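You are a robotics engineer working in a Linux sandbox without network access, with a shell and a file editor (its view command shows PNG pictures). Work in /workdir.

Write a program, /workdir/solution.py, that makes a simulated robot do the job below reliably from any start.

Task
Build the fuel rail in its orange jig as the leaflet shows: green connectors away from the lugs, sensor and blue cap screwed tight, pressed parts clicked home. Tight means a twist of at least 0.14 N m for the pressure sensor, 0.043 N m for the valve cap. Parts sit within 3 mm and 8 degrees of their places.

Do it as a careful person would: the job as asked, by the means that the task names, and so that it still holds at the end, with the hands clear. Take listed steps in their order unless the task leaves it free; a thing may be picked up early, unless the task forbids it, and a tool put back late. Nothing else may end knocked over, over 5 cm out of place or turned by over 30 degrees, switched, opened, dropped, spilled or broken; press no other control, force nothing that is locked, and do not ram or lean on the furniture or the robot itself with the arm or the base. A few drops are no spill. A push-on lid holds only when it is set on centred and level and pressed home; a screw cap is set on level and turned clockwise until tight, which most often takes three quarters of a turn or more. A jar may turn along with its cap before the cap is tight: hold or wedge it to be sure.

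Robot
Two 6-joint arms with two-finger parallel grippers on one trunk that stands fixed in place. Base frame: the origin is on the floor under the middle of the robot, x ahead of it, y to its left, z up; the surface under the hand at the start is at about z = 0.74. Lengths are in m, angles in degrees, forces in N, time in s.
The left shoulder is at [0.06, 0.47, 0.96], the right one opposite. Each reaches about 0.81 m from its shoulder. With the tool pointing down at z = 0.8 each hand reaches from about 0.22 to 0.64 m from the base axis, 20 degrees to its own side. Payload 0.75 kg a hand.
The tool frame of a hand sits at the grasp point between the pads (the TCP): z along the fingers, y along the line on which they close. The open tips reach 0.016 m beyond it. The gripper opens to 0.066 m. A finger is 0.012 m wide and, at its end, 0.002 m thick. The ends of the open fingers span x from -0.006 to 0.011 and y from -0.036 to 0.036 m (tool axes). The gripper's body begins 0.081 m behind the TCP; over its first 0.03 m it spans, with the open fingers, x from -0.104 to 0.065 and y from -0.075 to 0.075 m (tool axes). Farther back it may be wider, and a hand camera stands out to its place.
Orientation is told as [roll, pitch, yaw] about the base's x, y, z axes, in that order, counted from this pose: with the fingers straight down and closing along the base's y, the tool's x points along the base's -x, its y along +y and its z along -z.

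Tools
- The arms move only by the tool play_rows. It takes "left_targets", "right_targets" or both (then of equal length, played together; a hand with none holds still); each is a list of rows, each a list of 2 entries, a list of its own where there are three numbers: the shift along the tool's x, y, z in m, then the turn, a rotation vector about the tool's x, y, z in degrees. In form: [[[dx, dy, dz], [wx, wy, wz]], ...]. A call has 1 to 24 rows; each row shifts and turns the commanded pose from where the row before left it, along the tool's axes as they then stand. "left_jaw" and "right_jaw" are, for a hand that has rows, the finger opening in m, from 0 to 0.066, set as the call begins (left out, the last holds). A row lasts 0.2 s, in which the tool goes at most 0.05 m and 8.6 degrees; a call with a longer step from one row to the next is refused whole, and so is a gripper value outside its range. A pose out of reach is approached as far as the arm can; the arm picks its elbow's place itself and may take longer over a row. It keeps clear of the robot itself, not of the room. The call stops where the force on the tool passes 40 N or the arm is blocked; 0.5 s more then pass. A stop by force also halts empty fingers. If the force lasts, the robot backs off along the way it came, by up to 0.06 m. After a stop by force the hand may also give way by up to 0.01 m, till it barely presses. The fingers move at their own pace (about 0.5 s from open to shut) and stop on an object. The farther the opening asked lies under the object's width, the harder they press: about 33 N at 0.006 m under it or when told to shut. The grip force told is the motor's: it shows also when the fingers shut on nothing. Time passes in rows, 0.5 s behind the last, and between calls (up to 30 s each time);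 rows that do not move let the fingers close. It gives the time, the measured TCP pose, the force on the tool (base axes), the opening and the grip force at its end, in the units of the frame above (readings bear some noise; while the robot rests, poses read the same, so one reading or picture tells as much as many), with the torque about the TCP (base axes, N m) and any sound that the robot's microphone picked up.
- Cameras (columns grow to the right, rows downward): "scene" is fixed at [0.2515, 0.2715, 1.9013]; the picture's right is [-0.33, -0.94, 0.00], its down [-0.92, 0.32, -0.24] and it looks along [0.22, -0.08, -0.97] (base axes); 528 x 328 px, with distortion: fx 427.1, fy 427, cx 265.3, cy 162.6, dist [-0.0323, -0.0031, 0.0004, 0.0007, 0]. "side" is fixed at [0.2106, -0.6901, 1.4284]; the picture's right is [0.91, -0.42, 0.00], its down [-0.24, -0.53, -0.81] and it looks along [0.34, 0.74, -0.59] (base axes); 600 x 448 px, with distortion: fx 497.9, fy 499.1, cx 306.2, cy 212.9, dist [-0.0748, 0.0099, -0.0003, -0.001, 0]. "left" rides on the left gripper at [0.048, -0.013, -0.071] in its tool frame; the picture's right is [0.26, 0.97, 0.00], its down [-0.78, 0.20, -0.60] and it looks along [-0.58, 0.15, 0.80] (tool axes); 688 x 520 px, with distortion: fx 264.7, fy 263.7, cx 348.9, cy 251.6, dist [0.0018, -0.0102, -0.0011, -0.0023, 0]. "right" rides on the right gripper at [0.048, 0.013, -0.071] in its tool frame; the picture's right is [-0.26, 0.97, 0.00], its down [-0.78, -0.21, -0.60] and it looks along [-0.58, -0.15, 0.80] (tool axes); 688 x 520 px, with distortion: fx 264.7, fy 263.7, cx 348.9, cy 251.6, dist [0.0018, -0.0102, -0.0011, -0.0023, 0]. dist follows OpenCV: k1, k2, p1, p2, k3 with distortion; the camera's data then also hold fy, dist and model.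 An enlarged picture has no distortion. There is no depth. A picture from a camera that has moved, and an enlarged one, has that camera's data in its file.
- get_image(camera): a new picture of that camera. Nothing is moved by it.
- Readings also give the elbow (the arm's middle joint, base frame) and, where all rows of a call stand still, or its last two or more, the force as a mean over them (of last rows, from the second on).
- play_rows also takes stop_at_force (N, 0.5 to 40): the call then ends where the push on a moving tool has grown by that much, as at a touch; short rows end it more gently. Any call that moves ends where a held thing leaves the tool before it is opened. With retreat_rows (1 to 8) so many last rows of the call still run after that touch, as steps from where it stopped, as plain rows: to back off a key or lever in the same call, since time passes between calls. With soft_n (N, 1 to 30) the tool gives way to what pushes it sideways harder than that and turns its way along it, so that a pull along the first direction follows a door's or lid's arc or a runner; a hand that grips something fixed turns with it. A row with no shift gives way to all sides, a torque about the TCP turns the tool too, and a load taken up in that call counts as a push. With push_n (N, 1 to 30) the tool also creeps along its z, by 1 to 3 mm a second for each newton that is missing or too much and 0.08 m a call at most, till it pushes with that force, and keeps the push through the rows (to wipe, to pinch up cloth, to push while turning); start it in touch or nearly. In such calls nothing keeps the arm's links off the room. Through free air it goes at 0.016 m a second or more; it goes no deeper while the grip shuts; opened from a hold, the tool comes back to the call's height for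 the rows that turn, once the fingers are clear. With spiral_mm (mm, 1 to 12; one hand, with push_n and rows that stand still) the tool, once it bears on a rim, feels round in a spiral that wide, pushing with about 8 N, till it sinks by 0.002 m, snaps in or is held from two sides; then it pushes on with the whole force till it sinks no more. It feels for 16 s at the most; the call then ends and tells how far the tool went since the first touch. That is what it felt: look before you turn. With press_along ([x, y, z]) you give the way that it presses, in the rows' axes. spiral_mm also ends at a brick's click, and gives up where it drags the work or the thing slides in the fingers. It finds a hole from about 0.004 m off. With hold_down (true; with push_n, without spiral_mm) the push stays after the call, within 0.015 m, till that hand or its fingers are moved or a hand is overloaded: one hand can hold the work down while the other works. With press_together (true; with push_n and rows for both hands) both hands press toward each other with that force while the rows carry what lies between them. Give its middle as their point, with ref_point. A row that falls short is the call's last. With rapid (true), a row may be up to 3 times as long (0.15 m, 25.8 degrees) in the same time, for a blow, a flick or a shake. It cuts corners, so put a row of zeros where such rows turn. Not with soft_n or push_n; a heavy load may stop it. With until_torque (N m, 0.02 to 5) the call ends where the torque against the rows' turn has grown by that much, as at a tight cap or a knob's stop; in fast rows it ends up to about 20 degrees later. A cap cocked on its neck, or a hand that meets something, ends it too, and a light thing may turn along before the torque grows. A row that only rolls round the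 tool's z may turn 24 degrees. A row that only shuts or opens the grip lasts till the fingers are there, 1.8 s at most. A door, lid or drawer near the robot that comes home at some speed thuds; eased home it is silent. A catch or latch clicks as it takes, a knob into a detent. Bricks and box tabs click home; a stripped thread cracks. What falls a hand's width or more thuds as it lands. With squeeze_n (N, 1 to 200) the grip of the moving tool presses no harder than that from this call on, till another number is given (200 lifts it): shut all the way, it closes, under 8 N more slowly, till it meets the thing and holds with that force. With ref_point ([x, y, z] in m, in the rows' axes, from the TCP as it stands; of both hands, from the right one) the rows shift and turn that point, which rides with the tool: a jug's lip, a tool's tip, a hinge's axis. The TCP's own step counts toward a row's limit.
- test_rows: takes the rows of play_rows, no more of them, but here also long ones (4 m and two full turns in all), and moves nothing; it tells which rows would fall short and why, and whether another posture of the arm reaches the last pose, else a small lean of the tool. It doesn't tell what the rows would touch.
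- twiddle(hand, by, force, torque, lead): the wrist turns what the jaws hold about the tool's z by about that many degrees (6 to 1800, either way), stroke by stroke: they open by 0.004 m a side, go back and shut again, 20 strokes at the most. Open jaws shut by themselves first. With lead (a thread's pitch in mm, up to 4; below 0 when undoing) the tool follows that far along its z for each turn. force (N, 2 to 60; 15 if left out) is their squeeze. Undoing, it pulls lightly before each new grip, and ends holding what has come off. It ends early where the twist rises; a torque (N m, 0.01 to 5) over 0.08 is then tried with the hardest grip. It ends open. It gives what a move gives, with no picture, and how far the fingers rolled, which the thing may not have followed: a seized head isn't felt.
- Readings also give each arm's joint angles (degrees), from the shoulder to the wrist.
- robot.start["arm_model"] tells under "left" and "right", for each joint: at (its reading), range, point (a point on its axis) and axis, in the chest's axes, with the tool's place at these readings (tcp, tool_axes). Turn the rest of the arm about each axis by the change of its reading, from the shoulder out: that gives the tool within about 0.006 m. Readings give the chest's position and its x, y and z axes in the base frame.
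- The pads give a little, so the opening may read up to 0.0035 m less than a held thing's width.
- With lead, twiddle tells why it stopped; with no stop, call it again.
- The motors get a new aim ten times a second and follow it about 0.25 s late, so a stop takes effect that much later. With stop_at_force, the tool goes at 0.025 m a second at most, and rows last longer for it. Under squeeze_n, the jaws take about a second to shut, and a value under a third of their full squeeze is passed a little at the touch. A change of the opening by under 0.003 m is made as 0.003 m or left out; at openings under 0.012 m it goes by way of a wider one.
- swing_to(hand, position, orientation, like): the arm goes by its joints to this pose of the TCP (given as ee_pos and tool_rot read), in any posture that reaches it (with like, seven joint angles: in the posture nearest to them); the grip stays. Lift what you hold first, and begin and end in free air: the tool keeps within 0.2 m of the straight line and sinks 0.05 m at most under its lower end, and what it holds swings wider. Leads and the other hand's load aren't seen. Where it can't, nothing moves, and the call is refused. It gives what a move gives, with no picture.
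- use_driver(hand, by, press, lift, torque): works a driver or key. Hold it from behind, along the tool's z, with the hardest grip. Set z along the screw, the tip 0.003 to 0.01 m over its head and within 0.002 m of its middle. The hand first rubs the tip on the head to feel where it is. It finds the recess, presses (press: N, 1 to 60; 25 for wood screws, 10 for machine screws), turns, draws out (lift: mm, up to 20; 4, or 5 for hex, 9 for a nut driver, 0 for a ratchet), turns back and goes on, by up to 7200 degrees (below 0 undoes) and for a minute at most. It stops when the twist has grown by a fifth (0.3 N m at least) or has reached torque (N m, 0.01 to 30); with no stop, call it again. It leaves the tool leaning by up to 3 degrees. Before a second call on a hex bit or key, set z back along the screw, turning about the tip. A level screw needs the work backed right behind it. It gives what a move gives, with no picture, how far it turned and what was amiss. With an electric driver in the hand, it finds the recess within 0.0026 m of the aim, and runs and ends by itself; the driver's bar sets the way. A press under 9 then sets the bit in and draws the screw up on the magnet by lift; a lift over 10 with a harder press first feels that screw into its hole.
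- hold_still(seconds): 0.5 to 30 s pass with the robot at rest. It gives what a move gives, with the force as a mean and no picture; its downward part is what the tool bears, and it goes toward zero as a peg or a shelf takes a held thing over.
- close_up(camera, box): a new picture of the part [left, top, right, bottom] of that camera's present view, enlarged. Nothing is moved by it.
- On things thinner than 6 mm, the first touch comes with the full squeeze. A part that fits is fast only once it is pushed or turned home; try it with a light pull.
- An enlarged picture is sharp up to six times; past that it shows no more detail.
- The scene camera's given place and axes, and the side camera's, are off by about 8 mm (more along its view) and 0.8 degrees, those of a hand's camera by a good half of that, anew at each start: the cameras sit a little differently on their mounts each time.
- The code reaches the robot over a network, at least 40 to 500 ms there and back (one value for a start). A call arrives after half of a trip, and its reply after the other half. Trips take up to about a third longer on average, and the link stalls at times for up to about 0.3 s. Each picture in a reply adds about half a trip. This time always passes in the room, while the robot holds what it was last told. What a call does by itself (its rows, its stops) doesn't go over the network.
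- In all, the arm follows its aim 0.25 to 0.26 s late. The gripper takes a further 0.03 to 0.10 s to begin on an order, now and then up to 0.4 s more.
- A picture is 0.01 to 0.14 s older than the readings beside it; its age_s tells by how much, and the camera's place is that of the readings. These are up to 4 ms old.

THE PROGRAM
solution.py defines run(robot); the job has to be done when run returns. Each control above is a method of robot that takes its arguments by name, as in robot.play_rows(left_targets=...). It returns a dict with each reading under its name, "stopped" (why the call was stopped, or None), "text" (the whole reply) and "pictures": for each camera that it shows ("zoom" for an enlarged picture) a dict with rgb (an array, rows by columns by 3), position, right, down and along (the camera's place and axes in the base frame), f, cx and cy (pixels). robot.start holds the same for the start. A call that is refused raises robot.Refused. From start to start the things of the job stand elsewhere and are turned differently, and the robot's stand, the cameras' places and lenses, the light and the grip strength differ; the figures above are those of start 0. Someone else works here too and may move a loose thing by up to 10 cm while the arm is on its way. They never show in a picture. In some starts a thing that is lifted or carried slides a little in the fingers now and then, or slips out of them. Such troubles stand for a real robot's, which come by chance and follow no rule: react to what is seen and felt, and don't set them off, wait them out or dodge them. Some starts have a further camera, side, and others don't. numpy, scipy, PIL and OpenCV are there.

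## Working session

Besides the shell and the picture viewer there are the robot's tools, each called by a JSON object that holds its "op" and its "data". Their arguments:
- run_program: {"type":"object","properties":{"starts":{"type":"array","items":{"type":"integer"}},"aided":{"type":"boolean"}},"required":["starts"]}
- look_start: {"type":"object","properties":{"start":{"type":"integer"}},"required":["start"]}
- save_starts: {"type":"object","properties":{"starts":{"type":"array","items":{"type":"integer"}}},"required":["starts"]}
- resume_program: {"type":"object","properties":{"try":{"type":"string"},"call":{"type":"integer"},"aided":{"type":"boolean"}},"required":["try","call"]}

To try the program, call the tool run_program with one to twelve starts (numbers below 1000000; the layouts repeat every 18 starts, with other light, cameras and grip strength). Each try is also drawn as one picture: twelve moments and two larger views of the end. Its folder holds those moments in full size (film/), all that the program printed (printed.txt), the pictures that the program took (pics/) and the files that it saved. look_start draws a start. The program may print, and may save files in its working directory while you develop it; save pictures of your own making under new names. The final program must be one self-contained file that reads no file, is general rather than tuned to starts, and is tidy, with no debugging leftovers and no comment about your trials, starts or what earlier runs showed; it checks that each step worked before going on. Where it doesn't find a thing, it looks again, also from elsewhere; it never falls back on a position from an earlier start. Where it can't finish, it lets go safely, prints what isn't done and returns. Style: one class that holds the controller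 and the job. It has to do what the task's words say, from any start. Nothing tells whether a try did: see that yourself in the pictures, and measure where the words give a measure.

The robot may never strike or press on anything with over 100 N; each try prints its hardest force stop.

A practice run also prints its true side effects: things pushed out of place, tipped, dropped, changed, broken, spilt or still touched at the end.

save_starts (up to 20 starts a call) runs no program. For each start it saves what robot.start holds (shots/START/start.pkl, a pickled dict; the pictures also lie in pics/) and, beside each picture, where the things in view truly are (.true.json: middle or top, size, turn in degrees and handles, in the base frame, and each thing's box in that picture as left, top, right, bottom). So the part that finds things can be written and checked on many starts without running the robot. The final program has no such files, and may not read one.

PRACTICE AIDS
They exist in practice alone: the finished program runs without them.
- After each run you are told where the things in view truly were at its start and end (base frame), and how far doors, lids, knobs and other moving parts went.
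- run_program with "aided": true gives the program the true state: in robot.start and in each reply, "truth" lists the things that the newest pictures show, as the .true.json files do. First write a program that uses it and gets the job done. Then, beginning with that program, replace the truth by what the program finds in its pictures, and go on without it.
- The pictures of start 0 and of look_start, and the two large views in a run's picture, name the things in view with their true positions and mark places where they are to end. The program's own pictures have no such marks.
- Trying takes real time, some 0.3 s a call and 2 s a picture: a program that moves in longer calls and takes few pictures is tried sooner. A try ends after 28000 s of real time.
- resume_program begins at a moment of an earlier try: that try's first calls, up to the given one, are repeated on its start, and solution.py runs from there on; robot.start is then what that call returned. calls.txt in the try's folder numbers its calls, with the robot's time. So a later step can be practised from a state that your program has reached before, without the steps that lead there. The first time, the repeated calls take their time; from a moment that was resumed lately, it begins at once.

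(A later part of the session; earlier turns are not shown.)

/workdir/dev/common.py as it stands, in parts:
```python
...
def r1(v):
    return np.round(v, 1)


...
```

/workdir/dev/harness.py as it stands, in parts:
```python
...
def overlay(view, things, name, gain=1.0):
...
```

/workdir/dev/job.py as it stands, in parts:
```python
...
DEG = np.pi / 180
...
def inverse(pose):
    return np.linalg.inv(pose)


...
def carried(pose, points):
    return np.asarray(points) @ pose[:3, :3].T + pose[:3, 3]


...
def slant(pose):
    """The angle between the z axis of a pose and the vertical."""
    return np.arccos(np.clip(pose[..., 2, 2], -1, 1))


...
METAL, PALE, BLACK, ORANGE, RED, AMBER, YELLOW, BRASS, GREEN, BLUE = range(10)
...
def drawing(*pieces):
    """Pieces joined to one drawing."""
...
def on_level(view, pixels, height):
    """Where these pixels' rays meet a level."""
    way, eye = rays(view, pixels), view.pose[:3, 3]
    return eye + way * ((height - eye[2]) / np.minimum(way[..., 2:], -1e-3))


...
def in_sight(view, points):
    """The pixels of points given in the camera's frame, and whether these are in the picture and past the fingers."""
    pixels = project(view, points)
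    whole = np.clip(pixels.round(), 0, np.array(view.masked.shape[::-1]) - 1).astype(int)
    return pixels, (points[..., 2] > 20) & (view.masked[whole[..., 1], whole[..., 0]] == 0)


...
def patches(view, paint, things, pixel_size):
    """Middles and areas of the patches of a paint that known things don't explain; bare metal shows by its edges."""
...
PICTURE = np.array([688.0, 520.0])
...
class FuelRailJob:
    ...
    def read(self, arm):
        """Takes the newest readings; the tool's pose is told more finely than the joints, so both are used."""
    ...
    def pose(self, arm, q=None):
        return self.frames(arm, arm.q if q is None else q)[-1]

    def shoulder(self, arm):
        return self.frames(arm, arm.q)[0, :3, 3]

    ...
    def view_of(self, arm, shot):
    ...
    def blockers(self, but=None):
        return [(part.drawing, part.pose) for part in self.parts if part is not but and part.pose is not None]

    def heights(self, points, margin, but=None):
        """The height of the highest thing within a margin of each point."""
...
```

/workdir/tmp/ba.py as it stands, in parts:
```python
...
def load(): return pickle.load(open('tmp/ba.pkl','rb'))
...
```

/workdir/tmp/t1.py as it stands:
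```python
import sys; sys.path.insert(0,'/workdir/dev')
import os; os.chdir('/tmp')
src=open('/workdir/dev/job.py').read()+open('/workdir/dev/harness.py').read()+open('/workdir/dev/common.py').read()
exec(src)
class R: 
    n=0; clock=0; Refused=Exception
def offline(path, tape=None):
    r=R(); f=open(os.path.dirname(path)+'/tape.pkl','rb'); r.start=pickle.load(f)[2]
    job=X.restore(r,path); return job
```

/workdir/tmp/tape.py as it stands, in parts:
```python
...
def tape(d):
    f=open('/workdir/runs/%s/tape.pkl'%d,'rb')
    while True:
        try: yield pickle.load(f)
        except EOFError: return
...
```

```bash
cd /workdir; grep -H "surveyed" runs/037_start*/log.txt runs/038_start*/log.txt; cat > tmp/d2.py <<'E'
exec(open('/workdir/tmp/t1.py').read())
import glob
def survey_state(S):
    d=glob.glob('/workdir/runs/03[678]_start%d'%S)[0]
    L=open(d+'/log.txt').read().split('\n')
    n=[int(l.split()[0][1:]) for l in L if 'checkpoint survey' in l]
    first=[int(l.split()[0][1:]) for l in L if 'STEP' in l]
    n=[k for k in n if not first or k<=first[0]]
    return d+'/state%04d.pkl'%n[-1]
if __name__=='__main__':
  for S in range(18):
    job=offline(survey_state(S))
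    print(S,'shoulders',[r1(job.shoulder(a))[:2] for a in job.arms], 'lug',round(min(np.linalg.norm(job.shoulder(a)[:2]-(93,26)) for a in job.arms)), 'rail', r1(job.parts[0].pose[:2,3]), round(np.arctan2(job.parts[0].pose[1,0],job.parts[0].pose[0,0])/DEG), [p.kind for p in job.parts if p.pose is None])
E
python3 tmp/d2.py
```

```text
runs/037_start10/log.txt:#111 t=194 cpu=48 surveyed; missing ['rail', 'injector', 'bush'] rss 479 105
runs/037_start10/log.txt:#163 t=299 cpu=70 surveyed; missing ['bush'] rss 479 114
runs/037_start11/log.txt:#108 t=190 cpu=45 surveyed; missing ['injector'] rss 469 105
runs/037_start11/log.txt:#159 t=291 cpu=55 surveyed; missing [] rss 474 113
runs/037_start6/log.txt:#108 t=172 cpu=44 surveyed; missing [] rss 484 105
runs/037_start7/log.txt:#112 t=241 cpu=44 surveyed; missing [] rss 467 105
runs/037_start8/log.txt:#110 t=204 cpu=48 surveyed; missing [] rss 477 104
runs/037_start9/log.txt:#109 t=171 cpu=46 surveyed; missing [] rss 468 104
runs/038_start12/log.txt:#107 t=189 cpu=49 surveyed; missing [] rss 480 104
runs/038_start13/log.txt:#105 t=170 cpu=42 surveyed; missing [] rss 477 104
runs/038_start14/log.txt:#109 t=183 cpu=40 surveyed; missing [] rss 467 104
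runs/038_start15/log.txt:#111 t=240 cpu=52 surveyed; missing [] rss 481 105
runs/038_start16/log.txt:#110 t=182 cpu=45 surveyed; missing [] rss 473 104
runs/038_start17/log.txt:#106 t=166 cpu=51 surveyed; missing [] rss 474 105
0 shoulders [array([-371.9, -444. ]), array([ 568.1, -452.7])] lug 661 rail [ 21.8 132.7] -2 []
1 shoulders [array([-568.7, -445.9]), array([ 371. , -447.8])] lug 549 rail [-0.3 91.7] 5 []
2 shoulders [array([-521.9, -395.6]), array([ 417.2, -389.3])] lug 527 rail [  79.7 -119.1] 173 []
3 shoulders [array([-619.6, -404. ]), array([ 319.6, -399.7])] lug 482 rail [-52.2 131.1] -4 []
4 shoulders [array([-616.6, -411.1]), array([ 320.1, -390.5])] lug 474 rail [ -0.1 120. ] 0 []
5 shoulders [array([-371.8, -444.5]), array([ 567.6, -451.7])] lug 661 rail [-44.6 141.8] 1 []
6 shoulders [array([-621.7, -396.9]), array([ 320.5, -393.5])] lug 477 rail [ 72.4 126. ] -3 []
7 shoulders [array([-518.2, -397.5]), array([ 421.6, -395.3])] lug 534 rail [ 31.8 109.3] 2 []
8 shoulders [array([-419.4, -402.9]), array([ 520.4, -395.4])] lug 600 rail [  0.  120.1] 0 []
9 shoulders [array([-372.2, -440.2]), array([ 570.6, -450.1])] lug 659 rail [ 28.  109.7] -10 []
10 shoulders [array([-670.9, -450.2]), array([ 270.2, -448.5])] lug 506 rail [-26.7 161.1] -179 ['bush']
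11 shoulders [array([-421.4, -389.6]), array([ 519.8, -396.9])] lug 601 rail [ 24.6 133.3] 6 []
12 shoulders [array([-569.6, -403.4]), array([ 378.5, -387.2])] lug 502 rail [-58.1 136.2] 1 []
13 shoulders [array([-621.5, -396.1]), array([ 316.4, -400.5])] lug 481 rail [-36.4 139.6] 170 []
14 shoulders [array([-665.7, -445. ]), array([ 272. , -449.5])] lug 508 rail [  2.5 119.9] -4 []
15 shoulders [array([-315.4, -396.5]), array([ 620.5, -389.8])] lug 588 rail [ 51.8 148.2] 1 []
16 shoulders [array([-675.1, -405.5]), array([ 267.9, -392.8])] lug 454 rail [-11.3 139.6] 2 []
17 shoulders [array([-620.9, -395.7]), array([ 319.7, -399. ])] lug 482 rail [ 52.8 108.9] 0 []
```

```bash
cd /workdir; for s in 0 1 2 3 5; do echo == $s; sed -n '/STEP rail/,/checkpoint rail/p' runs/036_start$s/log.txt | grep -v "follow" | cut -c1-200; done; cat runs/037_start10/log.txt
```

```text
== 0
#107 t=203 cpu=29 STEP rail [0. 0.]
#107 t=203 cpu=33 SET ASIDE injector
#107 t=203 cpu=33 take injector [ 72.3 -41.2  16.5] tilt 90
#114 t=249 cpu=34   close_on left w 16.7 end 1 lean 110 open 15.4 [0.4 0.4] q [ 53.  51.  69. -26.  43.  94.]
#121 t=263 cpu=36 put down True [ 101.7 -145.6    8.6]
#121 t=263 cpu=39 take rail [ 21.8 132.7  -0.2] tilt 1
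#126 t=276 cpu=39   close_on left w 22.0 end 0 lean 40 open 21.8 [1.8 1.4] q [35. 61. 53. -5. 26.  2.]
#133 t=288 cpu=40 put down True [ 29.1 129.7   0.3]
#133 t=288 cpu=40 take rail [ 29.1 129.7   0.3] tilt 0
#138 t=296 cpu=40   close_on left w 22.0 end 0 lean 50 open 20.8 [1.5 0.5] q [ 41.  61.  57. -56.  25.  68.]
#146 t=318 cpu=41 put down True [  54.4 -211.2    0.3]
#146 t=318 cpu=41 take rail [  54.4 -211.2    0.3] tilt 0
#151 t=327 cpu=42   close_on left w 22.0 end 0 lean 10 open 20.8 [ 0.5 -0.1] q [  59.   43.   79.    7.   63. -127.]
#182 t=382 cpu=42   push left at [ 0.9  1.4 16.2] 3:13.3 3:8.2 3:5.3 3:1.9 3:0.6 3:0.6 5:0.6 7:0.5 9:0.5 no click [-0.1  0.3  0.6] open 20.8 q [42. 49. 63. -8. 58. 25.]
#185 t=385 cpu=43   inspect (array([0.2, 0.6, 0.1]), array([0., 0.]))
#185 t=385 cpu=43 checkpoint rail DONE
== 1
#110 t=202 cpu=35 STEP rail [0. 0.]
#110 t=202 cpu=44 take rail [-0.3 91.7 -0.1] tilt 0
#115 t=242 cpu=44   close_on right w 22.0 end 0 lean 35 open 21.7 [-1.   0.7] q [ 32.  54.  64.  21.  31. -37.]
#123 t=260 cpu=45 put down True [469.2 -23.6   0.3]
#123 t=260 cpu=45 take rail [469.2 -23.6   0.3] tilt 0
#128 t=271 cpu=46   close_on right w 22.0 end 0 lean -10 open 21.7 [1.1 0.5] q [-13.  39.  87.  -1.  64.  -5.]
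#152 t=309 cpu=46   push right at [-0.6 -0.1 15.7] 3:10.5 3:6.8 3:3.8 3:0.8 3:0.3 5:0.3 7:0.2 9:0.2 no click [0.1 0.2 0.3] open 21.7 q [ 38.  50.  61.   6.  63. 137.]
#155 t=312 cpu=46   inspect (array([ 0.2, -0.3, -0. ]), array([0.2, 0.1]))
#155 t=312 cpu=46 checkpoint rail DONE
== 2
#107 t=188 cpu=43 STEP rail [0. 0.]
#107 t=188 cpu=47 SET ASIDE injector
#107 t=188 cpu=47 take injector [57.1 36.2 17. ] tilt 91
#112 t=226 cpu=47   close_on right w 16.7 end 1 lean -100 open 15.6 [-0.8  1. ] q [ 36.  51.  66.  14.  55. 116.]
#119 t=240 cpu=49 put down True [ -57.4 -154.5    8.6]
#119 t=240 cpu=52 SET ASIDE bush
#119 t=240 cpu=52 take bush [-46.1  -2.   17.4] tilt 91
#126 t=260 cpu=52   close_on left w 9.8 end 1 lean 90 open 8.7 [0.6 1.5] q [50. 57. 54.  0. 54. 86.]
#133 t=276 cpu=55 put down True [ -12.7 -209.2    8.9]
#133 t=276 cpu=56 take rail [  79.7 -119.1    0.2] tilt 0
#140 t=294 cpu=56   close_on right w 22.0 end 0 lean -10 open 21.7 [-0.   0.6] q [46. 36. 94. 14. 54. 48.]
#155 t=322 cpu=57   push right at [ 0.8  0.1 14.3] 3:9.9 3:6.5 3:4.8 3:0.9 3:0.4 5:0.4 7:0.3 9:0.3 no click [-0.5 -0.3  0.8] open 21.7 q [  49.   49.   63.   -5.   60. -126.]
#158 t=325 cpu=57   inspect (array([ 0.2,  0.6, -0. ]), array([0.4, 0. ]))
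#158 t=325 cpu=57 checkpoint rail DONE
== 3
#158 t=278 cpu=45 STEP rail [0. 0.]
#158 t=278 cpu=49 SET ASIDE injector
#158 t=278 cpu=50 take injector [-72.6  16.9  16.8] tilt 91
#163 t=296 cpu=50   close_on right w 15.6 end 0 lean -90 open 14.0 [-0.2  0.8] q [45. 49. 69.  3. 63. 30.]
   #165 play_rows: stopped in row 7 (right hand): the held thing left the tool; the commanded pose is now the measured one
#166 t=304 cpu=52 put down True None
#168 t=306 cpu=52 LOST injector
#168 t=306 cpu=52 survey [-188.03 -154.41    0.  ] 101.72942260897123
#176 t=319 cpu=52 views 4
#176 t=319 cpu=53 surveyed; missing ['injector'] rss 473 145
#176 t=319 cpu=53 survey [-188.03 -154.41    0.  ] 201.72942260897122
#182 t=324 cpu=53 views 4
#182 t=324 cpu=54 surveyed; missing ['injector'] rss 473 145
#182 t=324 cpu=57 take rail [-52.2 131.1   0.2] tilt 0
#188 t=342 cpu=57   close_on right w 22.0 end 0 lean 30 open 21.6 [0.8 1.1] q [ 33.  54.  62.   9.  36. -12.]
#195 t=353 cpu=58 put down True [-47.3 147.6   0.3]
#195 t=353 cpu=58 take rail [-47.3 147.6   0.3] tilt 0
#200 t=360 cpu=58   close_on right w 22.0 end 0 lean 35 open 21.6 [-1.7  0. ] q [34. 54. 64. -5. 29. 12.]
#209 t=381 cpu=60 put down True [ -16.9 -116.5    0.3]
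#209 t=381 cpu=60 take rail [ -16.9 -116.5    0.3] tilt 0
#214 t=391 cpu=61   close_on right w 22.0 end 0 lean -5 open 21.6 [-0.4 -0.7] q [ 51.  36.  93.  -2.  57. -39.]
#233 t=421 cpu=61   push right at [ 0.8 -0.4 13.4] 3:9.8 3:6.0 3:3.7 3:1.4 3:0.4 3:0.4 5:0.4 7:0.4 9:0.3 no click [-0.   0.1  0.3] open 21.6 q [ 36.  40.  79.   8.  60. 109.]
#236 t=424 cpu=61   inspect (array([ 0.1, -0.1,  0. ]), array([0.2, 0.1]))
#236 t=424 cpu=61 checkpoint rail DONE
== 5
#107 t=169 cpu=30 STEP rail [0. 0.]
#107 t=169 cpu=37 take rail [-44.6 141.8  -0.3] tilt 0
#114 t=215 cpu=38   close_on left w 22.0 end 0 lean 35 open 21.5 [0.5 1.2] q [30. 57. 59. -1. 29. -1.]
#122 t=236 cpu=41 put down True [  16.7 -194.     0.3]
#122 t=236 cpu=41 take rail [  16.7 -194.     0.3] tilt 0
#127 t=247 cpu=42   close_on left w 22.0 end 0 lean -10 open 21.6 [1.4 1.3] q [58. 44. 78. -1. 68. -5.]
#149 t=279 cpu=43   push left at [ 0.8  0.5 15.9] 3:9.6 3:5.3 3:0.1 3:-0.1 5:-0.2 7:-0.2 9:-0.2 no click [-1.   0.3 -0.1] open 21.6 q [ 38.  48.  64.   6.  59. 145.]
#152 t=282 cpu=43   inspect (array([0.1, 0.1, 0.2]), array([ 0.3, -0.2]))
#152 t=282 cpu=43 checkpoint rail DONE
#10 t=12 cpu=1 camera left 0.86 [-0.53  3.79  1.25] [ 0.54 -0.25 -0.47]
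#39 t=71 cpu=3 camera right 0.86 [-0.87 -0.86 -5.35] [-0.15  0.68  0.43]
#59 t=120 cpu=6 survey None 2000.0
#111 t=194 cpu=10 views 32
#111 t=194 cpu=48 surveyed; missing ['rail', 'injector', 'bush'] rss 479 105
#111 t=194 cpu=48 checkpoint survey
#111 t=194 cpu=48 survey None 2000.0
#163 t=299 cpu=52 views 32
#163 t=299 cpu=70 surveyed; missing ['bush'] rss 479 114
#163 t=299 cpu=70 checkpoint survey
```

View /workdir/runs/037_start10/film.png

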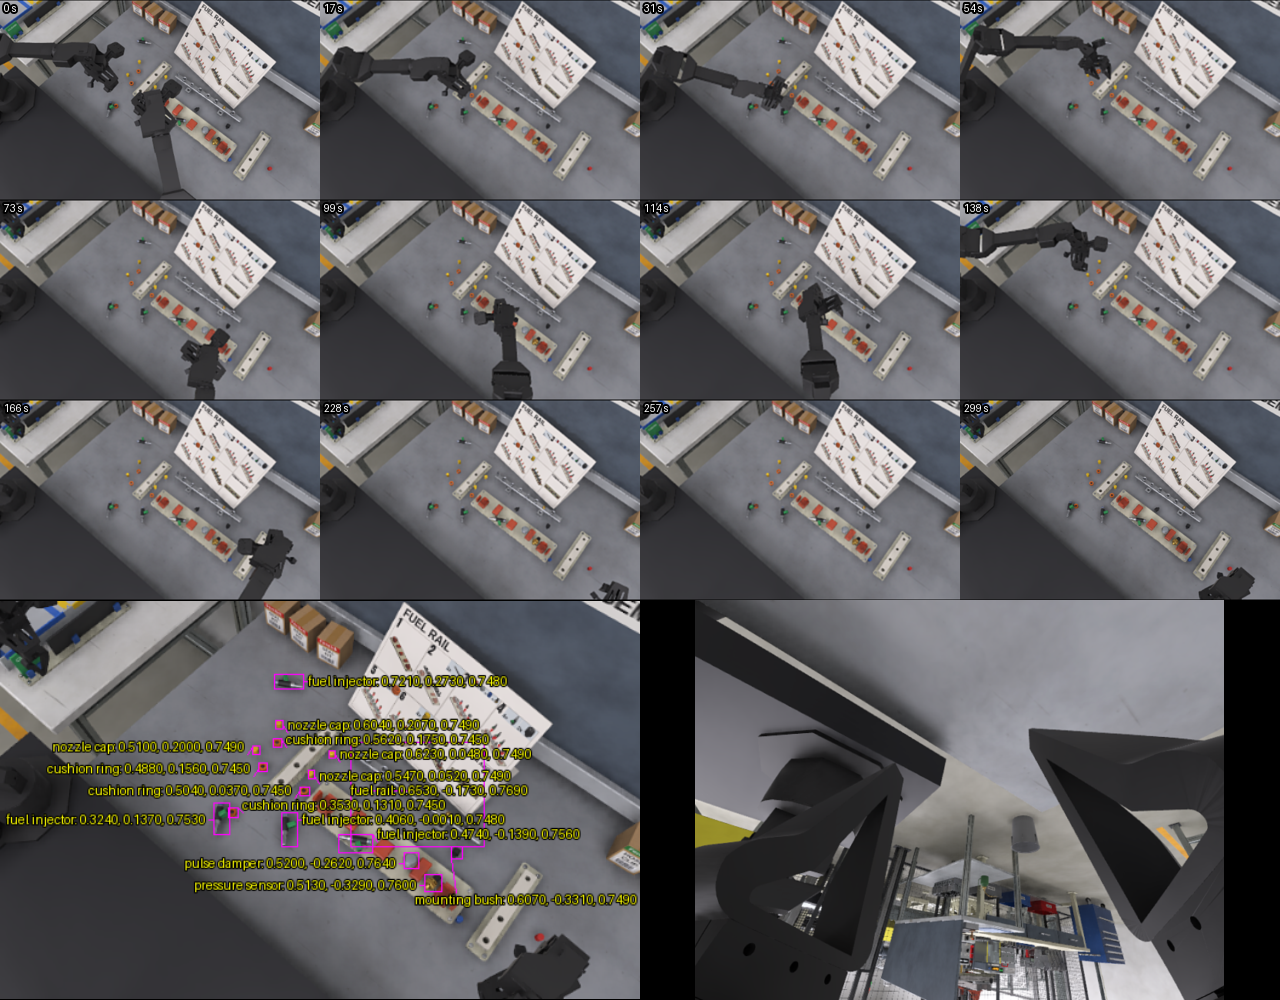

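```bash
cd /workdir; cat src/c_vision.py
```

```text
# ---------------------------------------------------------------- seeing

PAINT_HUES = np.array([0, 0, 0, 40, 29, 60, 83, 75, 174, 238]) * DEG
PAINT_DEPTHS = np.array([1, 1, 1, 0.98, 1.25, 1.16, 1.3, 0.78, 0.75, 0.76])


def project(view, points):
    """Pixels of points that are given in the camera's frame."""
    return points[..., :2] / np.maximum(points[..., 2:], 2.0) * view.focal + view.centre


def rays(view, pixels):
    """The directions in the world that these pixels look along."""
    flat = (np.asarray(pixels) - view.centre) / view.focal
    return np.concatenate([flat, np.ones_like(flat[..., :1])], -1) @ view.pose[:3, :3].T


def on_level(view, pixels, height):
    """Where these pixels' rays meet a level."""
    way, eye = rays(view, pixels), view.pose[:3, 3]
    return eye + way * ((height - eye[2]) / np.minimum(way[..., 2:], -1e-3))


def fill(image, pixels, value):
    corners = cv2.convexHull(np.clip(pixels * 8, -1e6, 1e6).round().astype(np.int32))
    cv2.fillConvexPoly(image, corners, value, shift=3)


def in_sight(view, points):
    """The pixels of points given in the camera's frame, and whether these are in the picture and past the fingers."""
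    pixels = project(view, points)
    whole = np.clip(pixels.round(), 0, np.array(view.masked.shape[::-1]) - 1).astype(int)
    return pixels, (points[..., 2] > 20) & (view.masked[whole[..., 1], whole[..., 0]] == 0)


def tones_of(rgb, grey):
    """Log brightness and two log colour ratios, all zero for the table's grey."""
    logs = cv2.log(cv2.GaussianBlur(rgb.astype(np.float32), (0, 0), 0.8) * np.float32(128 / grey) + 8)
    mix = np.float32([[1 / 3, 1 / 3, 1 / 3, -np.log(136)], [1, -1, 0, 0], [0.5, 0.5, -1, 0]])
    return cv2.transform(logs, mix)


def likeness(tones, paint, width=12 * DEG):
    """How well tones agree with a paint, from 0 to 1."""
    light, a, b = np.moveaxis(tones, -1, 0)
    depth = np.hypot(a, b) + 1e-6
    agreement = (a * np.cos(PAINT_HUES[paint]) + b * np.sin(PAINT_HUES[paint])) / depth
    coloured = np.exp((agreement - 1) / width ** 2) * np.clip(depth / PAINT_DEPTHS[paint] / 0.3 - 1, 0, 1)
    plain = np.clip((0.5 - depth) / 0.2, 0, 1)
    return np.where(paint > BLACK, coloured, np.where(paint == BLACK, plain * np.clip(-light / 0.3 - 0.7, 0, 1), plain))


def edges(view, shape, pose, blockers=()):
    """The edges of a drawing that the picture can show, where the (drawing, pose) blockers let it."""
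    to_camera = inverse(view.pose) @ pose
    eye = inverse(to_camera)[:3, 3]
    rows = outline(shape, eye)
    rows = rows[in_sight(view, carried(to_camera, rows[:, :3]))[1]]
    rows = rows[~hidden(shape, rows[:, :3] + 0.25 * rows[:, 9:12], eye)]
    for other, other_pose in blockers:
        to_other = inverse(other_pose) @ pose
        points, other_eye = carried(to_other, rows[:, :3] + 0.8 * unit(eye - rows[:, :3])), carried(to_other, eye)
        near = np.linalg.norm(np.cross(other.middle - other_eye, unit(points - other_eye)), axis=1) < other.radius
        if near.any():
            near[near] = hidden(other, points[near], other_eye)
            rows = rows[~near]
    return rows


def trace(view, rows, pose):
    """Pixels of edge rows, the way across each, and how fast it moves that way with the drawing's pose."""
    to_camera = inverse(view.pose) @ pose
    rotation, points = to_camera[:3, :3], carried(to_camera, rows[:, :3])
    pixels = project(view, points)
    along = unit(project(view, points + 0.05 * rows[:, 3:6] @ rotation.T) - pixels)
    across = along[:, ::-1] * [1, -1]
    way = ((project(view, points + 0.05 * rows[:, 6:9] @ rotation.T) - pixels) * across).sum(1)
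    across *= np.where(way < 0, -1, 1)[:, None]
    pull = np.c_[across, -(across * points[:, :2]).sum(1) / points[:, 2]] * (view.focal / points[:, 2:]) @ rotation
    return pixels, across, np.c_[pull, np.cross(rows[:, :3], pull)]


def misses(view, rows, pixels, across, width):
    """How far the picture's edge lies from each drawn one, and how sure it is that there is one."""
    steps = np.arange(-int(3 * width) - 5, int(3 * width) + 6)
    profile = 0
    for aside in (-2, 0, 2):
        at = pixels[:, None] + across[:, None] * steps[:, None] + aside * across[:, None, ::-1] * [1, -1]
        profile = profile + cv2.remap(view.tones, at.astype(np.float32), None, cv2.INTER_LINEAR,
                                      borderMode=cv2.BORDER_REPLICATE) / 3
    tints = np.exp(profile[..., :1] * 0.5) * profile * [0, 0.7, 0.7] + np.exp(profile[..., :1] * 0.5) * [2, 0, 0]
    slope = np.linalg.norm(tints[:, 2:] - tints[:, :-2], axis=2)[:, 1:-1] / 2
    before, here, after = slope[:, :-2], slope[:, 1:-1], slope[:, 2:]
    peak = (here >= before) & (here > after)
    offsets = steps[3:-3] + np.where(peak, 0.5 * (before - after) / np.minimum(before - 2 * here + after, -1e-9), 0)
    inner, outer = rows[:, 12:13].astype(int), rows[:, 13:14].astype(int)
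    beyond = np.where(outer == BACKDROP, 1 - 0.8 * (inner > BLACK) * likeness(profile[:, 6:], inner),
                      0.1 + 0.9 * likeness(profile[:, 6:], outer))
    darker = np.where((inner == BLACK) & (outer == BACKDROP) & (profile[:, :-6, 0] > profile[:, 6:, 0]), 0.3, 1)
    strength = peak * here ** 2 / (here ** 2 + 0.018 ** 2) * (0.1 + 0.9 * likeness(profile[:, :-6], inner))
    weights = strength * beyond * darker * np.exp(-0.5 * (offsets / width) ** 2)
    total = weights.sum(1)
    return (weights * offsets).sum(1) / (total + 1e-9), total / (total + 0.15)


def refine(views, shape, pose, doubt, widths=(3, 2, 1.5, 1, 1), blockers=(), expected=None):
    """Moves a drawing onto its edges in the views; `doubt` is the covariance of the expected pose at its middle."""
    expected = pose if expected is None else expected
    to_middle = adjoint(shift(*-shape.middle))
    belief = to_middle.T @ np.linalg.inv(doubt) @ to_middle
    seen, evidence, support = [], np.zeros((6, 6)), [np.zeros(1)]
    for k, width in enumerate(widths):
        if k % 3 == 0:
            seen = [(view, edges(view, shape, pose, blockers)) for view in views]
            seen = [(view, rows) for view, rows in seen if len(rows) > 5]
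        evidence, pull, support = np.zeros((6, 6)), belief @ difference(pose, expected), [np.zeros(1)]
        for view, rows in seen:
            pixels, across, slopes = trace(view, rows, pose)
            offsets, sure = misses(view, rows, pixels, across, width)
            weighted = slopes.T * sure / (2 * width) ** 2
            evidence += weighted @ slopes
            pull += weighted @ offsets
            support.append(sure[rows[:, 12] != rows[:, 13]])
        pose = pose @ nudge(np.linalg.solve(evidence + belief, pull))
    support, stray = np.concatenate(support), difference(pose, expected)
    return Record(pose=pose, score=support.mean(), count=len(support), evidence=evidence,
                  stray=np.sqrt(stray @ belief @ stray))


def edge_distances(tones):
    """For eight directions, each pixel's distance to the nearest edge that is crossed in that direction."""
    gx, gy = cv2.Sobel(tones, -1, 1, 0), cv2.Sobel(tones, -1, 0, 1)
    best = ((gx * gx + gy * gy) * np.float32([1, 0.4, 0.4])).argmax(2)[..., None]
    gx, gy = np.take_along_axis(gx, best, 2)[..., 0], np.take_along_axis(gy, best, 2)[..., 0]
    lines = cv2.Canny((gx * 1000).astype(np.int16), (gy * 1000).astype(np.int16), 110, 180, L2gradient=True) > 0
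    direction = np.arctan2(gy, gx) * 8 / np.pi
    return np.float16([np.minimum(cv2.distanceTransform(np.uint8(~(lines & (abs((direction - k + 4) % 8 - 4) < 0.9))),
                                                        cv2.DIST_L2, 3), 99) for k in range(8)])


def direction_bins(across):
    return np.round(np.arctan2(across[:, 1], across[:, 0]) * 8 / np.pi).astype(int) % 8


def search(view, shape, pose, doubt, rng, blockers=()):
    """Finds a drawing that may lie many pixels off, by breeding the poses whose outline comes nearest to edges."""
    rows = edges(view, shape, pose, blockers)
    rows = rows[rows[:, 12] != rows[:, 13]]
    rows = rows[::max(1, len(rows) // 150)]
    if len(rows) < 20:
        return pose
    if not hasattr(view, 'distances'):
        view.distances = edge_distances(view.tones)
    pixels, across, _ = trace(view, rows, pose)
    root = adjoint(shift(*shape.middle)) @ np.linalg.cholesky(doubt)
    slopes = np.stack([project(view, carried(inverse(view.pose) @ pose @ nudge(1e-3 * step), rows[:, :3])) - pixels
                       for step in root.T]) * 1e3
    reach = max(np.sqrt((slopes ** 2).sum((0, 2)).mean()), 4.0)
    bins, last = direction_bins(across), np.array(view.masked.shape[::-1]) - 1
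    trials = rng.normal(size=(2000, 6))
    for cap in np.geomspace(min(reach, 25), 3, 3 + int(2 * np.log2(reach / 3))):
        at = np.clip(pixels + np.tensordot(trials, slopes, 1) + 0.5, 0, last).astype(int)
        cost = np.minimum(view.distances[bins, at[..., 1], at[..., 0]], cap).mean(1) / cap
        best = trials[np.argsort(cost + 0.002 * (trials ** 2).sum(1))[:40]]
        trials = np.vstack([best, best[rng.integers(0, 20, 500)] +
                            0.6 * rng.multivariate_normal(np.zeros(6), np.cov(best.T), 500)])
    return pose @ nudge(root @ trials[0])


def plan_view(view, image, height, corner, size, cell):
    """A picture redrawn from above as if all of it lay at one height, and which cells it shows."""
    x, y = np.meshgrid(corner[0] + cell * np.arange(size[0]), corner[1] + cell * np.arange(size[1]))
    points = carried(inverse(view.pose), np.stack([x, y, np.full(x.shape, height)], -1))
    pixels, shown = in_sight(view, points)
    return cv2.remap(image, pixels.astype(np.float32), None, cv2.INTER_LINEAR), shown


def jig_guess(view):
    """The level pose at which the jig's blocks best cover what is orange in the picture, and how well."""
    cell, half = 4.0, 56
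    corner = view.pose[:2, 3] - 640
    orange = np.float32(likeness(view.tones, ORANGE, 9 * DEG))
    orange, shown = plan_view(view, orange, 22.0, corner, (320, 320), cell)
    orange = cv2.GaussianBlur(np.float32(orange * shown), (0, 0), 1.5)
    best = Record(score=0.0, pose=None)
    for yaw in np.arange(0, 360, 4) * DEG:
        pattern = np.zeros((2 * half + 1, 2 * half + 1), np.float32)
        for box in ORANGE_BLOCKS + [(190, 200, -14, 14), (-200, -190, -14, 14)]:
            fill(pattern, carried(turn('z', yaw), block(*box, 0, 1))[:, :2] / cell + half, 1.0)
        _, score, _, at = cv2.minMaxLoc(cv2.matchTemplate(orange, pattern / pattern.sum(), cv2.TM_CCORR))
        if score > best.score:
            best = Record(score=score, pose=shift(*(corner + (np.array(at) + half) * cell)) @ turn('z', yaw))
    return best


def silhouette(view, things, lowest=-np.inf):
    """The pixels that (drawing, pose) things cover, leaving out their pieces below some height."""
    covered = np.zeros(view.masked.shape, np.uint8)
    for shape, pose in things:
        to_camera = inverse(view.pose) @ pose
        for hull in shape.hulls:
            corners = carried(to_camera, hull)
            if hull[:, 2].max() > lowest and corners[:, 2].min() > 5:
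                fill(covered, project(view, corners), 1)
    return covered


def square(size):
    return np.ones((size, size), np.uint8)


def patches(view, paint, things, pixel_size):
    """Middles and areas of the patches of a paint that known things don't explain; bare metal shows by its edges."""
    known = silhouette(view, things) | silhouette(view, [(FIXTURE, np.eye(4))], 12) | view.masked
    if paint == METAL:
        known = cv2.dilate(known, square(9))
        for pixel in trace(view, edges(view, FIXTURE, np.eye(4)), np.eye(4))[0]:
            cv2.circle(known, pixel.round().astype(int), int(6 / pixel_size), 1, -1)
        lines, doubled = np.float32((view.distances == 0) & (known == 0)), np.arange(8) * np.pi / 4
        weights = np.float32([np.ones(8), np.cos(doubled), np.sin(doubled)])
        total, cos, sin = [cv2.GaussianBlur(layer, (0, 0), 11 / pixel_size) for layer in np.tensordot(weights, lines, 1)]
        rounded = (total - np.hypot(cos, sin)) / pixel_size
        peaks = (rounded == cv2.dilate(rounded, square(int(30 / pixel_size)))) & (rounded > 0.03)
        return [(at[::-1], 2000 * rounded[tuple(at)]) for at in np.argwhere(peaks)]
    marked = np.uint8((likeness(view.tones, paint, 9 * DEG) > 0.5) & (cv2.dilate(known, square(3)) == 0))
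    marked = cv2.morphologyEx(cv2.morphologyEx(marked, cv2.MORPH_CLOSE, square(3)), cv2.MORPH_OPEN, square(3))
    _, _, stats, middles = cv2.connectedComponentsWithStats(marked)
    return list(zip(middles[1:], stats[1:, cv2.CC_STAT_AREA] * pixel_size ** 2))


def resting_turns(kind):
    """The turns in which a part of this kind may be found."""
    step = min(30.0, 500 / DRAWINGS[kind].radius)
    return [turn('z', yaw * DEG) @ turn('y', tilt * DEG) @ turn('z', spin * DEG) for tilt, spin in MARKS[kind][3]
            for yaw in (np.arange(0, 360, step) if tilt % 180 or kind == 'rail' else [0])]


def slide(view, shape, pose, reach):
    """Shifts a drawing across the picture to where its outline is nearest to edges; gives the misfit too."""
    depth = carried(inverse(view.pose) @ pose, shape.middle)[2]
    rows = edges(view, shape, pose)
    rows = rows[rows[:, 12] != rows[:, 13]]
    rows = rows[::max(1, len(rows) // 100)]
    if len(rows) < 15:
        return 1.0, pose
    pixels, across, _ = trace(view, rows, pose)
    scale, steps = view.focal / depth, np.arange(-reach, reach + 0.1, 1.0)
    offsets = np.stack(np.meshgrid(steps, steps), -1).reshape(-1, 2)
    at = np.clip(pixels + scale * offsets[:, None] + 0.5, 0, np.array(view.masked.shape[::-1]) - 1).astype(int)
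    misfit = np.minimum(view.distances[direction_bins(across), at[..., 1], at[..., 0]] / (2.5 * scale), 1).mean(1)
    middle = carried(pose, shape.middle)
    moved = on_level(view, project(view, carried(inverse(view.pose), middle)) + scale * offsets[misfit.argmin()],
                     middle[2])
    return misfit.min(), shift(*(moved - middle)) @ pose


def agreement(views, shape, pose, blockers):
    """The share of a drawing's outline that the views bear out, and how many whole views of it they amount to."""
    shares, weights = [0.0], [1e-6]
    for view in views:
        rows = edges(view, shape, pose, blockers)
        rows = rows[rows[:, 12] != rows[:, 13]]
        if len(rows) > 10:
            pixels, across, _ = trace(view, rows, pose)
            column, row = pixels.round().astype(int).T
            near = np.clip(2.5 - view.distances[direction_bins(across), row, column], 0, 1)
            shares.append((misses(view, rows, pixels, across, 1.0)[1] * (0.3 + 0.7 * near)).mean())
            weights.append(showing(view, shape, pose))
    return np.average(shares, weights=weights), sum(weights)


def showing(view, shape, pose):
    """How much of a drawing is in a view."""
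    return in_sight(view, carried(inverse(view.pose) @ pose, shape.corners))[1].mean()
```

```bash
cd /workdir; cat > tmp/d3.py <<'E'
__name__='x'
exec(open('/workdir/tmp/d2.py').read())
job=offline(survey_state(10))
tb=inverse(job.base)
for p in job.parts:
    if p.pose is not None: print(p.kind, r1(p.pose[:3,3]), r1(carried(tb@p.pose,p.drawing.middle)), round(slant(p.pose)/DEG))
def topview(job,name,extra=None):
    job.heights(np.zeros((1,3)),0)
    h=list(job.maps.values())[-1][0]
    im=cv2.applyColorMap(np.uint8(np.minimum(h.astype(int)*3,255)),cv2.COLORMAP_JET)
    im=im[400:1100,200:1800][::-1]
    cv2.imwrite(name,im)
topview(job,'/workdir/tmp/m.png')
E
python3 tmp/d3.py; python3 - <<'E'
import json,glob
for f in glob.glob('/workdir/shots/10/pics/*.true.json'):
    d=json.load(open(f))
    print(f,[(t['name'],t['centre']) for t in (d if isinstance(d,list) else d['things']) if 'bush' in t['name'] or 'cap' in t['name'] and 'nozzle' not in t['name']])
E
```

```text
rail [-26.7 161.1   0.1] [ 649.8 -144.3  769.1] 0
injector [-365.4 -153.     8.2] [310.9 154.4 754. ] 88
injector [-31.6  -2.7  17. ] [ 470.3 -116.7  756. ] 91
injector [-503.1  189.6   10.7] [702.2 303.7 748.3] 93
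injector [-230.1  -74.     8.3] [396.9  19.4 748.1] 90
sensor [126.1 -14.6  23.6] [ 515.2 -305.1  760.2] 99
ring [-330.4 -152.3   -0.1] [339.5 149.  745.1] 0
ring [-236.6   -1.3    0.1] [493.7  60.5 745.4] 0
ring [-374.8   57.1    0.1] [547.3 200.6 745.3] 0
ring [-355.9  -16.2    0.1] [474.7 179.2 745.3] 0
nozzle cap [-248.2  118.1    0.3] [612.6  76.2 749.5] 0
nozzle cap [-252.3   41.6    0.1] [536.1  77.7 749.3] 0
nozzle cap [-406.6   99.8    0.3] [588.8 233.9 749.5] 0
nozzle cap [-400.1    5.8    0.2] [495.2 224.1 749.4] 0
inlet cap [377.9  60.6   0. ] [ 577.  -551.5  749.2] 0
valve cap [222.6 -18.5  -0.1] [ 492.5 -399.1  748.1] 0
bush [132.8  90.5   9. ] [ 609.3 -303.9  748.9] 91
damper [62.5 14.9  7.4] [ 520.4 -237.9  763.4] 0
/workdir/shots/10/pics/000_side.true.json [('mounting bush', [0.607, -0.331, 0.749])]
/workdir/shots/10/pics/000_scene.true.json [('mounting bush', [0.607, -0.331, 0.749])]
/workdir/shots/10/pics/000_right.true.json [('mounting bush', [0.607, -0.331, 0.749])]
/workdir/shots/10/pics/000_left.true.json [('mounting bush', [0.607, -0.331, 0.749])]
```

View /workdir/tmp/m.png

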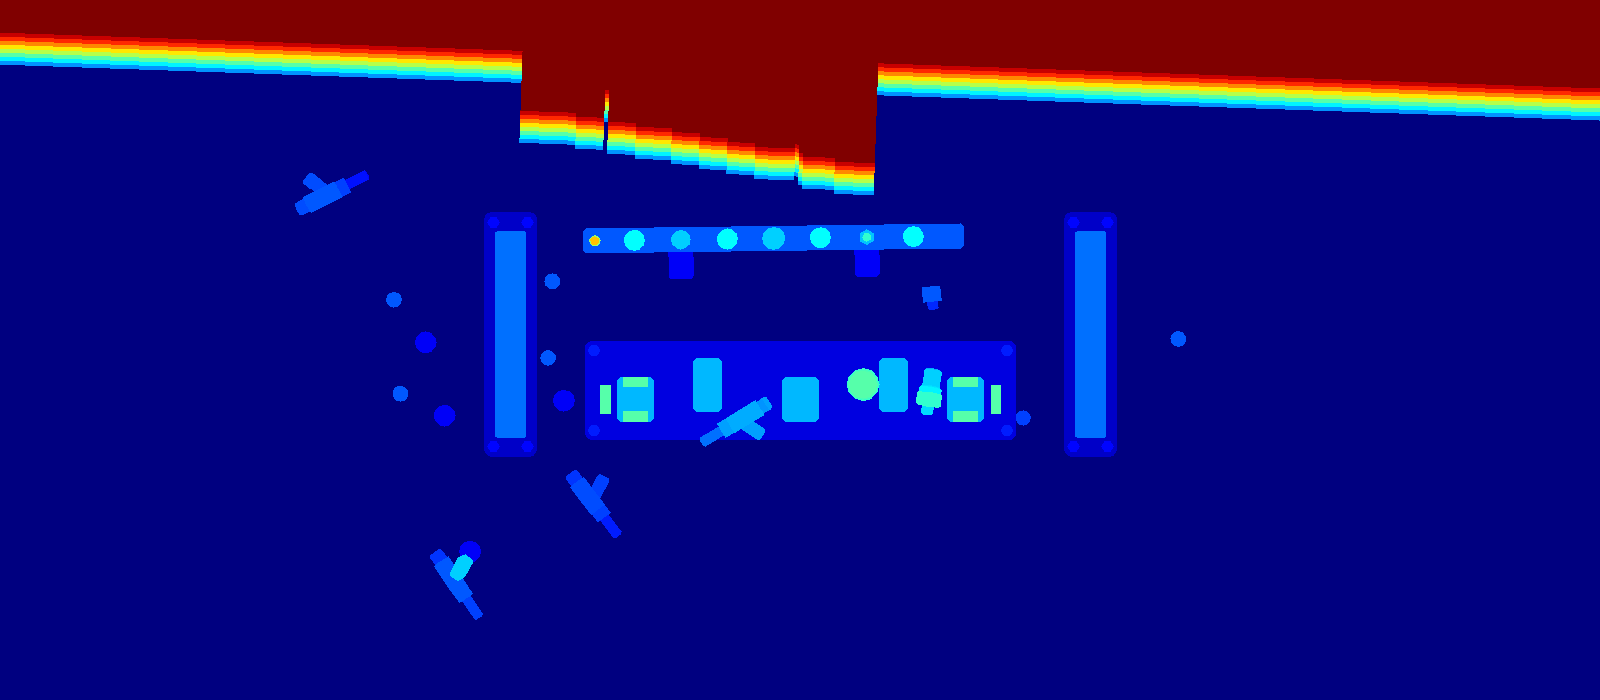

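```bash
cd /workdir; python3 - <<'E'
import cv2
a=cv2.imread('shots/10/pics/000_scene.png'); b=cv2.imread('shots/10/pics/000_side.png')
a=cv2.resize(a[30:328,150:528],None,fx=3.5,fy=3.5,interpolation=cv2.INTER_CUBIC)
cv2.imwrite('tmp/m.png',a)
E
```

```text
(no output)
```

View /workdir/tmp/m.png

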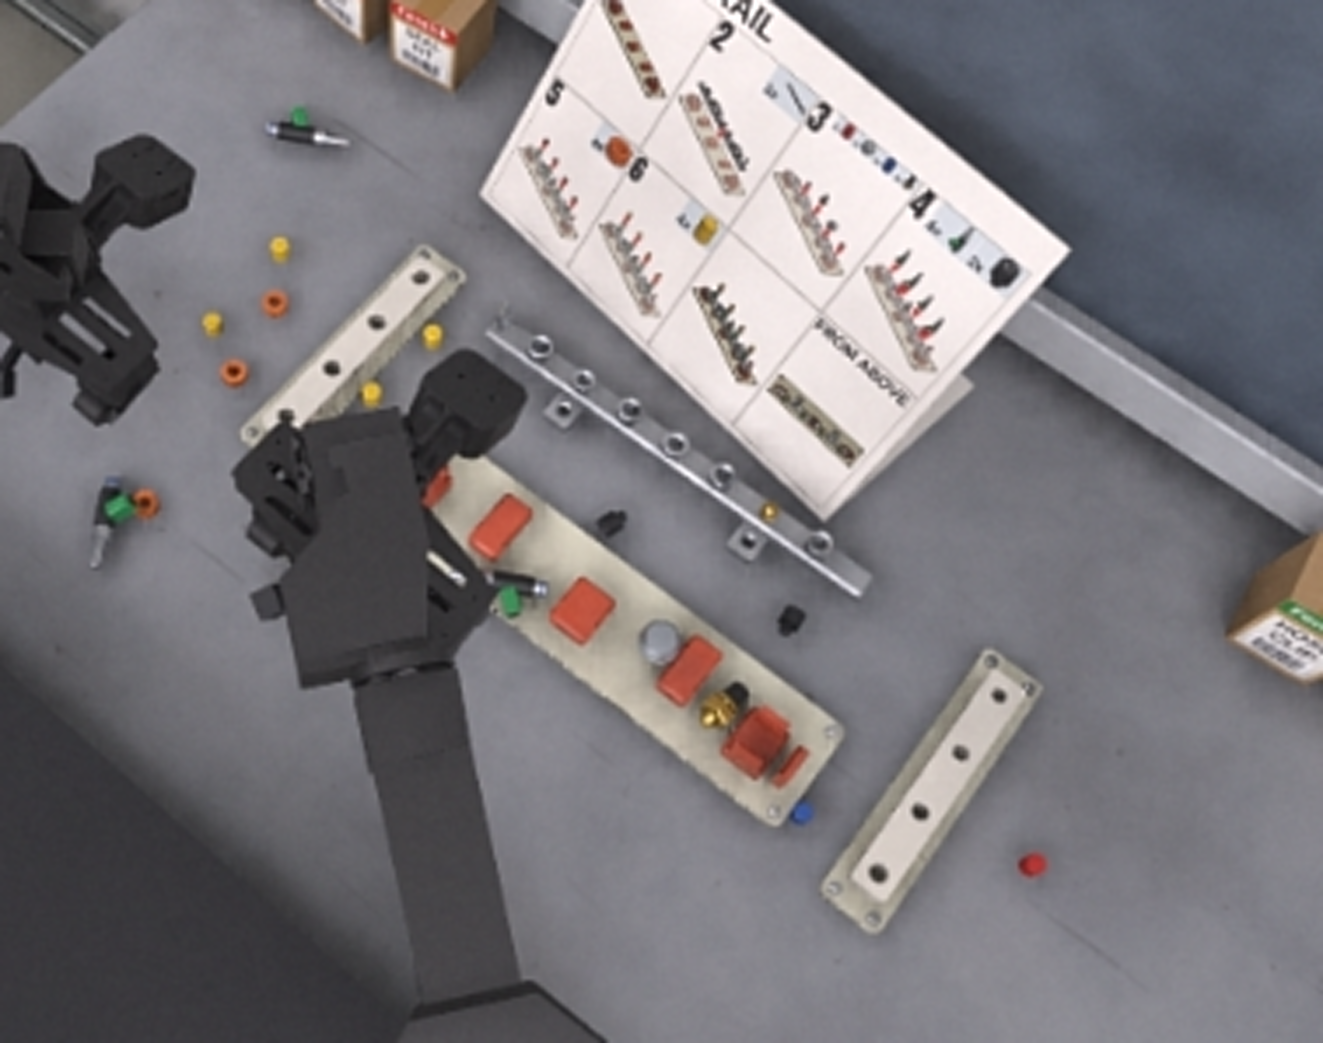

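```bash
cd /workdir; cat > tmp/replay.py <<'E'
exec(open('/workdir/tmp/t1.py').read())
class Replay:
    Refused=KeyError
    def __init__(self,d):
        self.f=open(d+'/tape.pkl','rb'); self.start=pickle.load(self.f)[2]; self.n=0; self.clock=0
    def __getattr__(self,name):
        def go(**k):
            nm,kk,r=pickle.load(self.f); assert nm==name,(nm,name,self.n)
            self.n+=1; self.clock=r.get('clock',0)
            r['pictures']={c:{**p,'rgb':cv2.imdecode(p['rgb'],1)} for c,p in r['pictures'].items()}
            return r
        return go
def views_of(job,d,n0,n1):
    """views of the close-ups between calls n0 and n1, with the job's calibration"""
    f=open(d+'/tape.pkl','rb'); pickle.load(f); out=[]
    for n in range(1,n1+1):
        nm,k,r=pickle.load(f)
        if nm!='close_up':
            job.reading=r
            if n>n0-3:
                for a in job.arms: job.read(a)
        elif n>n0:
            shot=r['pictures']['zoom']; shot['rgb']=cv2.imdecode(shot['rgb'],1)
            v=job.view_of(job.arms[k['camera']=='right'],shot); v.n=n; out.append(v)
    return out
E
cat > tmp/d4.py <<'E'
exec(open('/workdir/tmp/replay.py').read())
d='/workdir/runs/037_start10'
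job=offline(d+'/state0163.pkl')
ims=[]
for n0,n1 in ((59,111),(111,163)):
  views=views_of(job,d,n0,n1)
  for v in views:
    px,ok=in_sight(v,carried(inverse(v.pose),np.array([[-15,85,9.]])))
    if ok[0]:
        print(v.n,px,r1(v.pose[:3,3]))
        im=overlay(v,job.blockers(),None)
        x,y=px[0].astype(int); im=cv2.copyMakeBorder(im,100,100,100,100,0)[y:y+200,x:x+200]; ims.append(cv2.resize(im,None,fx=2,fy=2))
        size = min(np.linalg.norm(on_level(v, PICTURE / 2, 10.0) - v.pose[:3, 3]) / v.focal, 2.0)
        print('   ',[(r1(p),round(a)) for p,a in patches(v,BLACK,job.blockers(),size) if np.linalg.norm(p-px[0])<40])
cv2.imwrite('/workdir/tmp/m.png',np.hstack(ims[:4]))
E
python3 tmp/d4.py
```

```text
71 [[475.78 469.9 ]] [-375.1  -81.7  309.7]
    [(array([479.1, 458.7]), 436)]
84 [[560.05 427.58]] [-500.4   79.   333.1]
    []
94 [[521.33 315.46]] [137.   49.  320.3]
    []
97 [[394.77 374.48]] [224.9  30.8 328.5]
    []
104 [[290.6  167.44]] [ 11.6  79.5 310.1]
    [(array([324.1, 177.5]), 2836)]
110 [[342.44 361.45]] [330.   65.3 320.5]
    [(array([345.1, 380.5]), 2015)]
128 [[504.51  52.26]] [-215.4 -134.   339.6]
    [(array([475.5,  57.8]), 1939)]
135 [[474.94  36.78]] [-223.7   45.8  302.8]
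    []
142 [[251.95 501.13]] [346.4 -70.5 317.5]
    [(array([263.5, 498.8]), 286)]
148 [[278.54  72.18]] [126.7  38.1 313. ]
    []
151 [[478.39 109.85]] [248.2  12.1 338.9]
    []
159 [[666.92 381.84]] [-129.1  -11.3  327. ]
    []
160 [[110.61 383.54]] [-129.2  -11.2  326.8]
    [(array([ 82., 397.]), 10), (array([ 83., 402.]), 10)]
```

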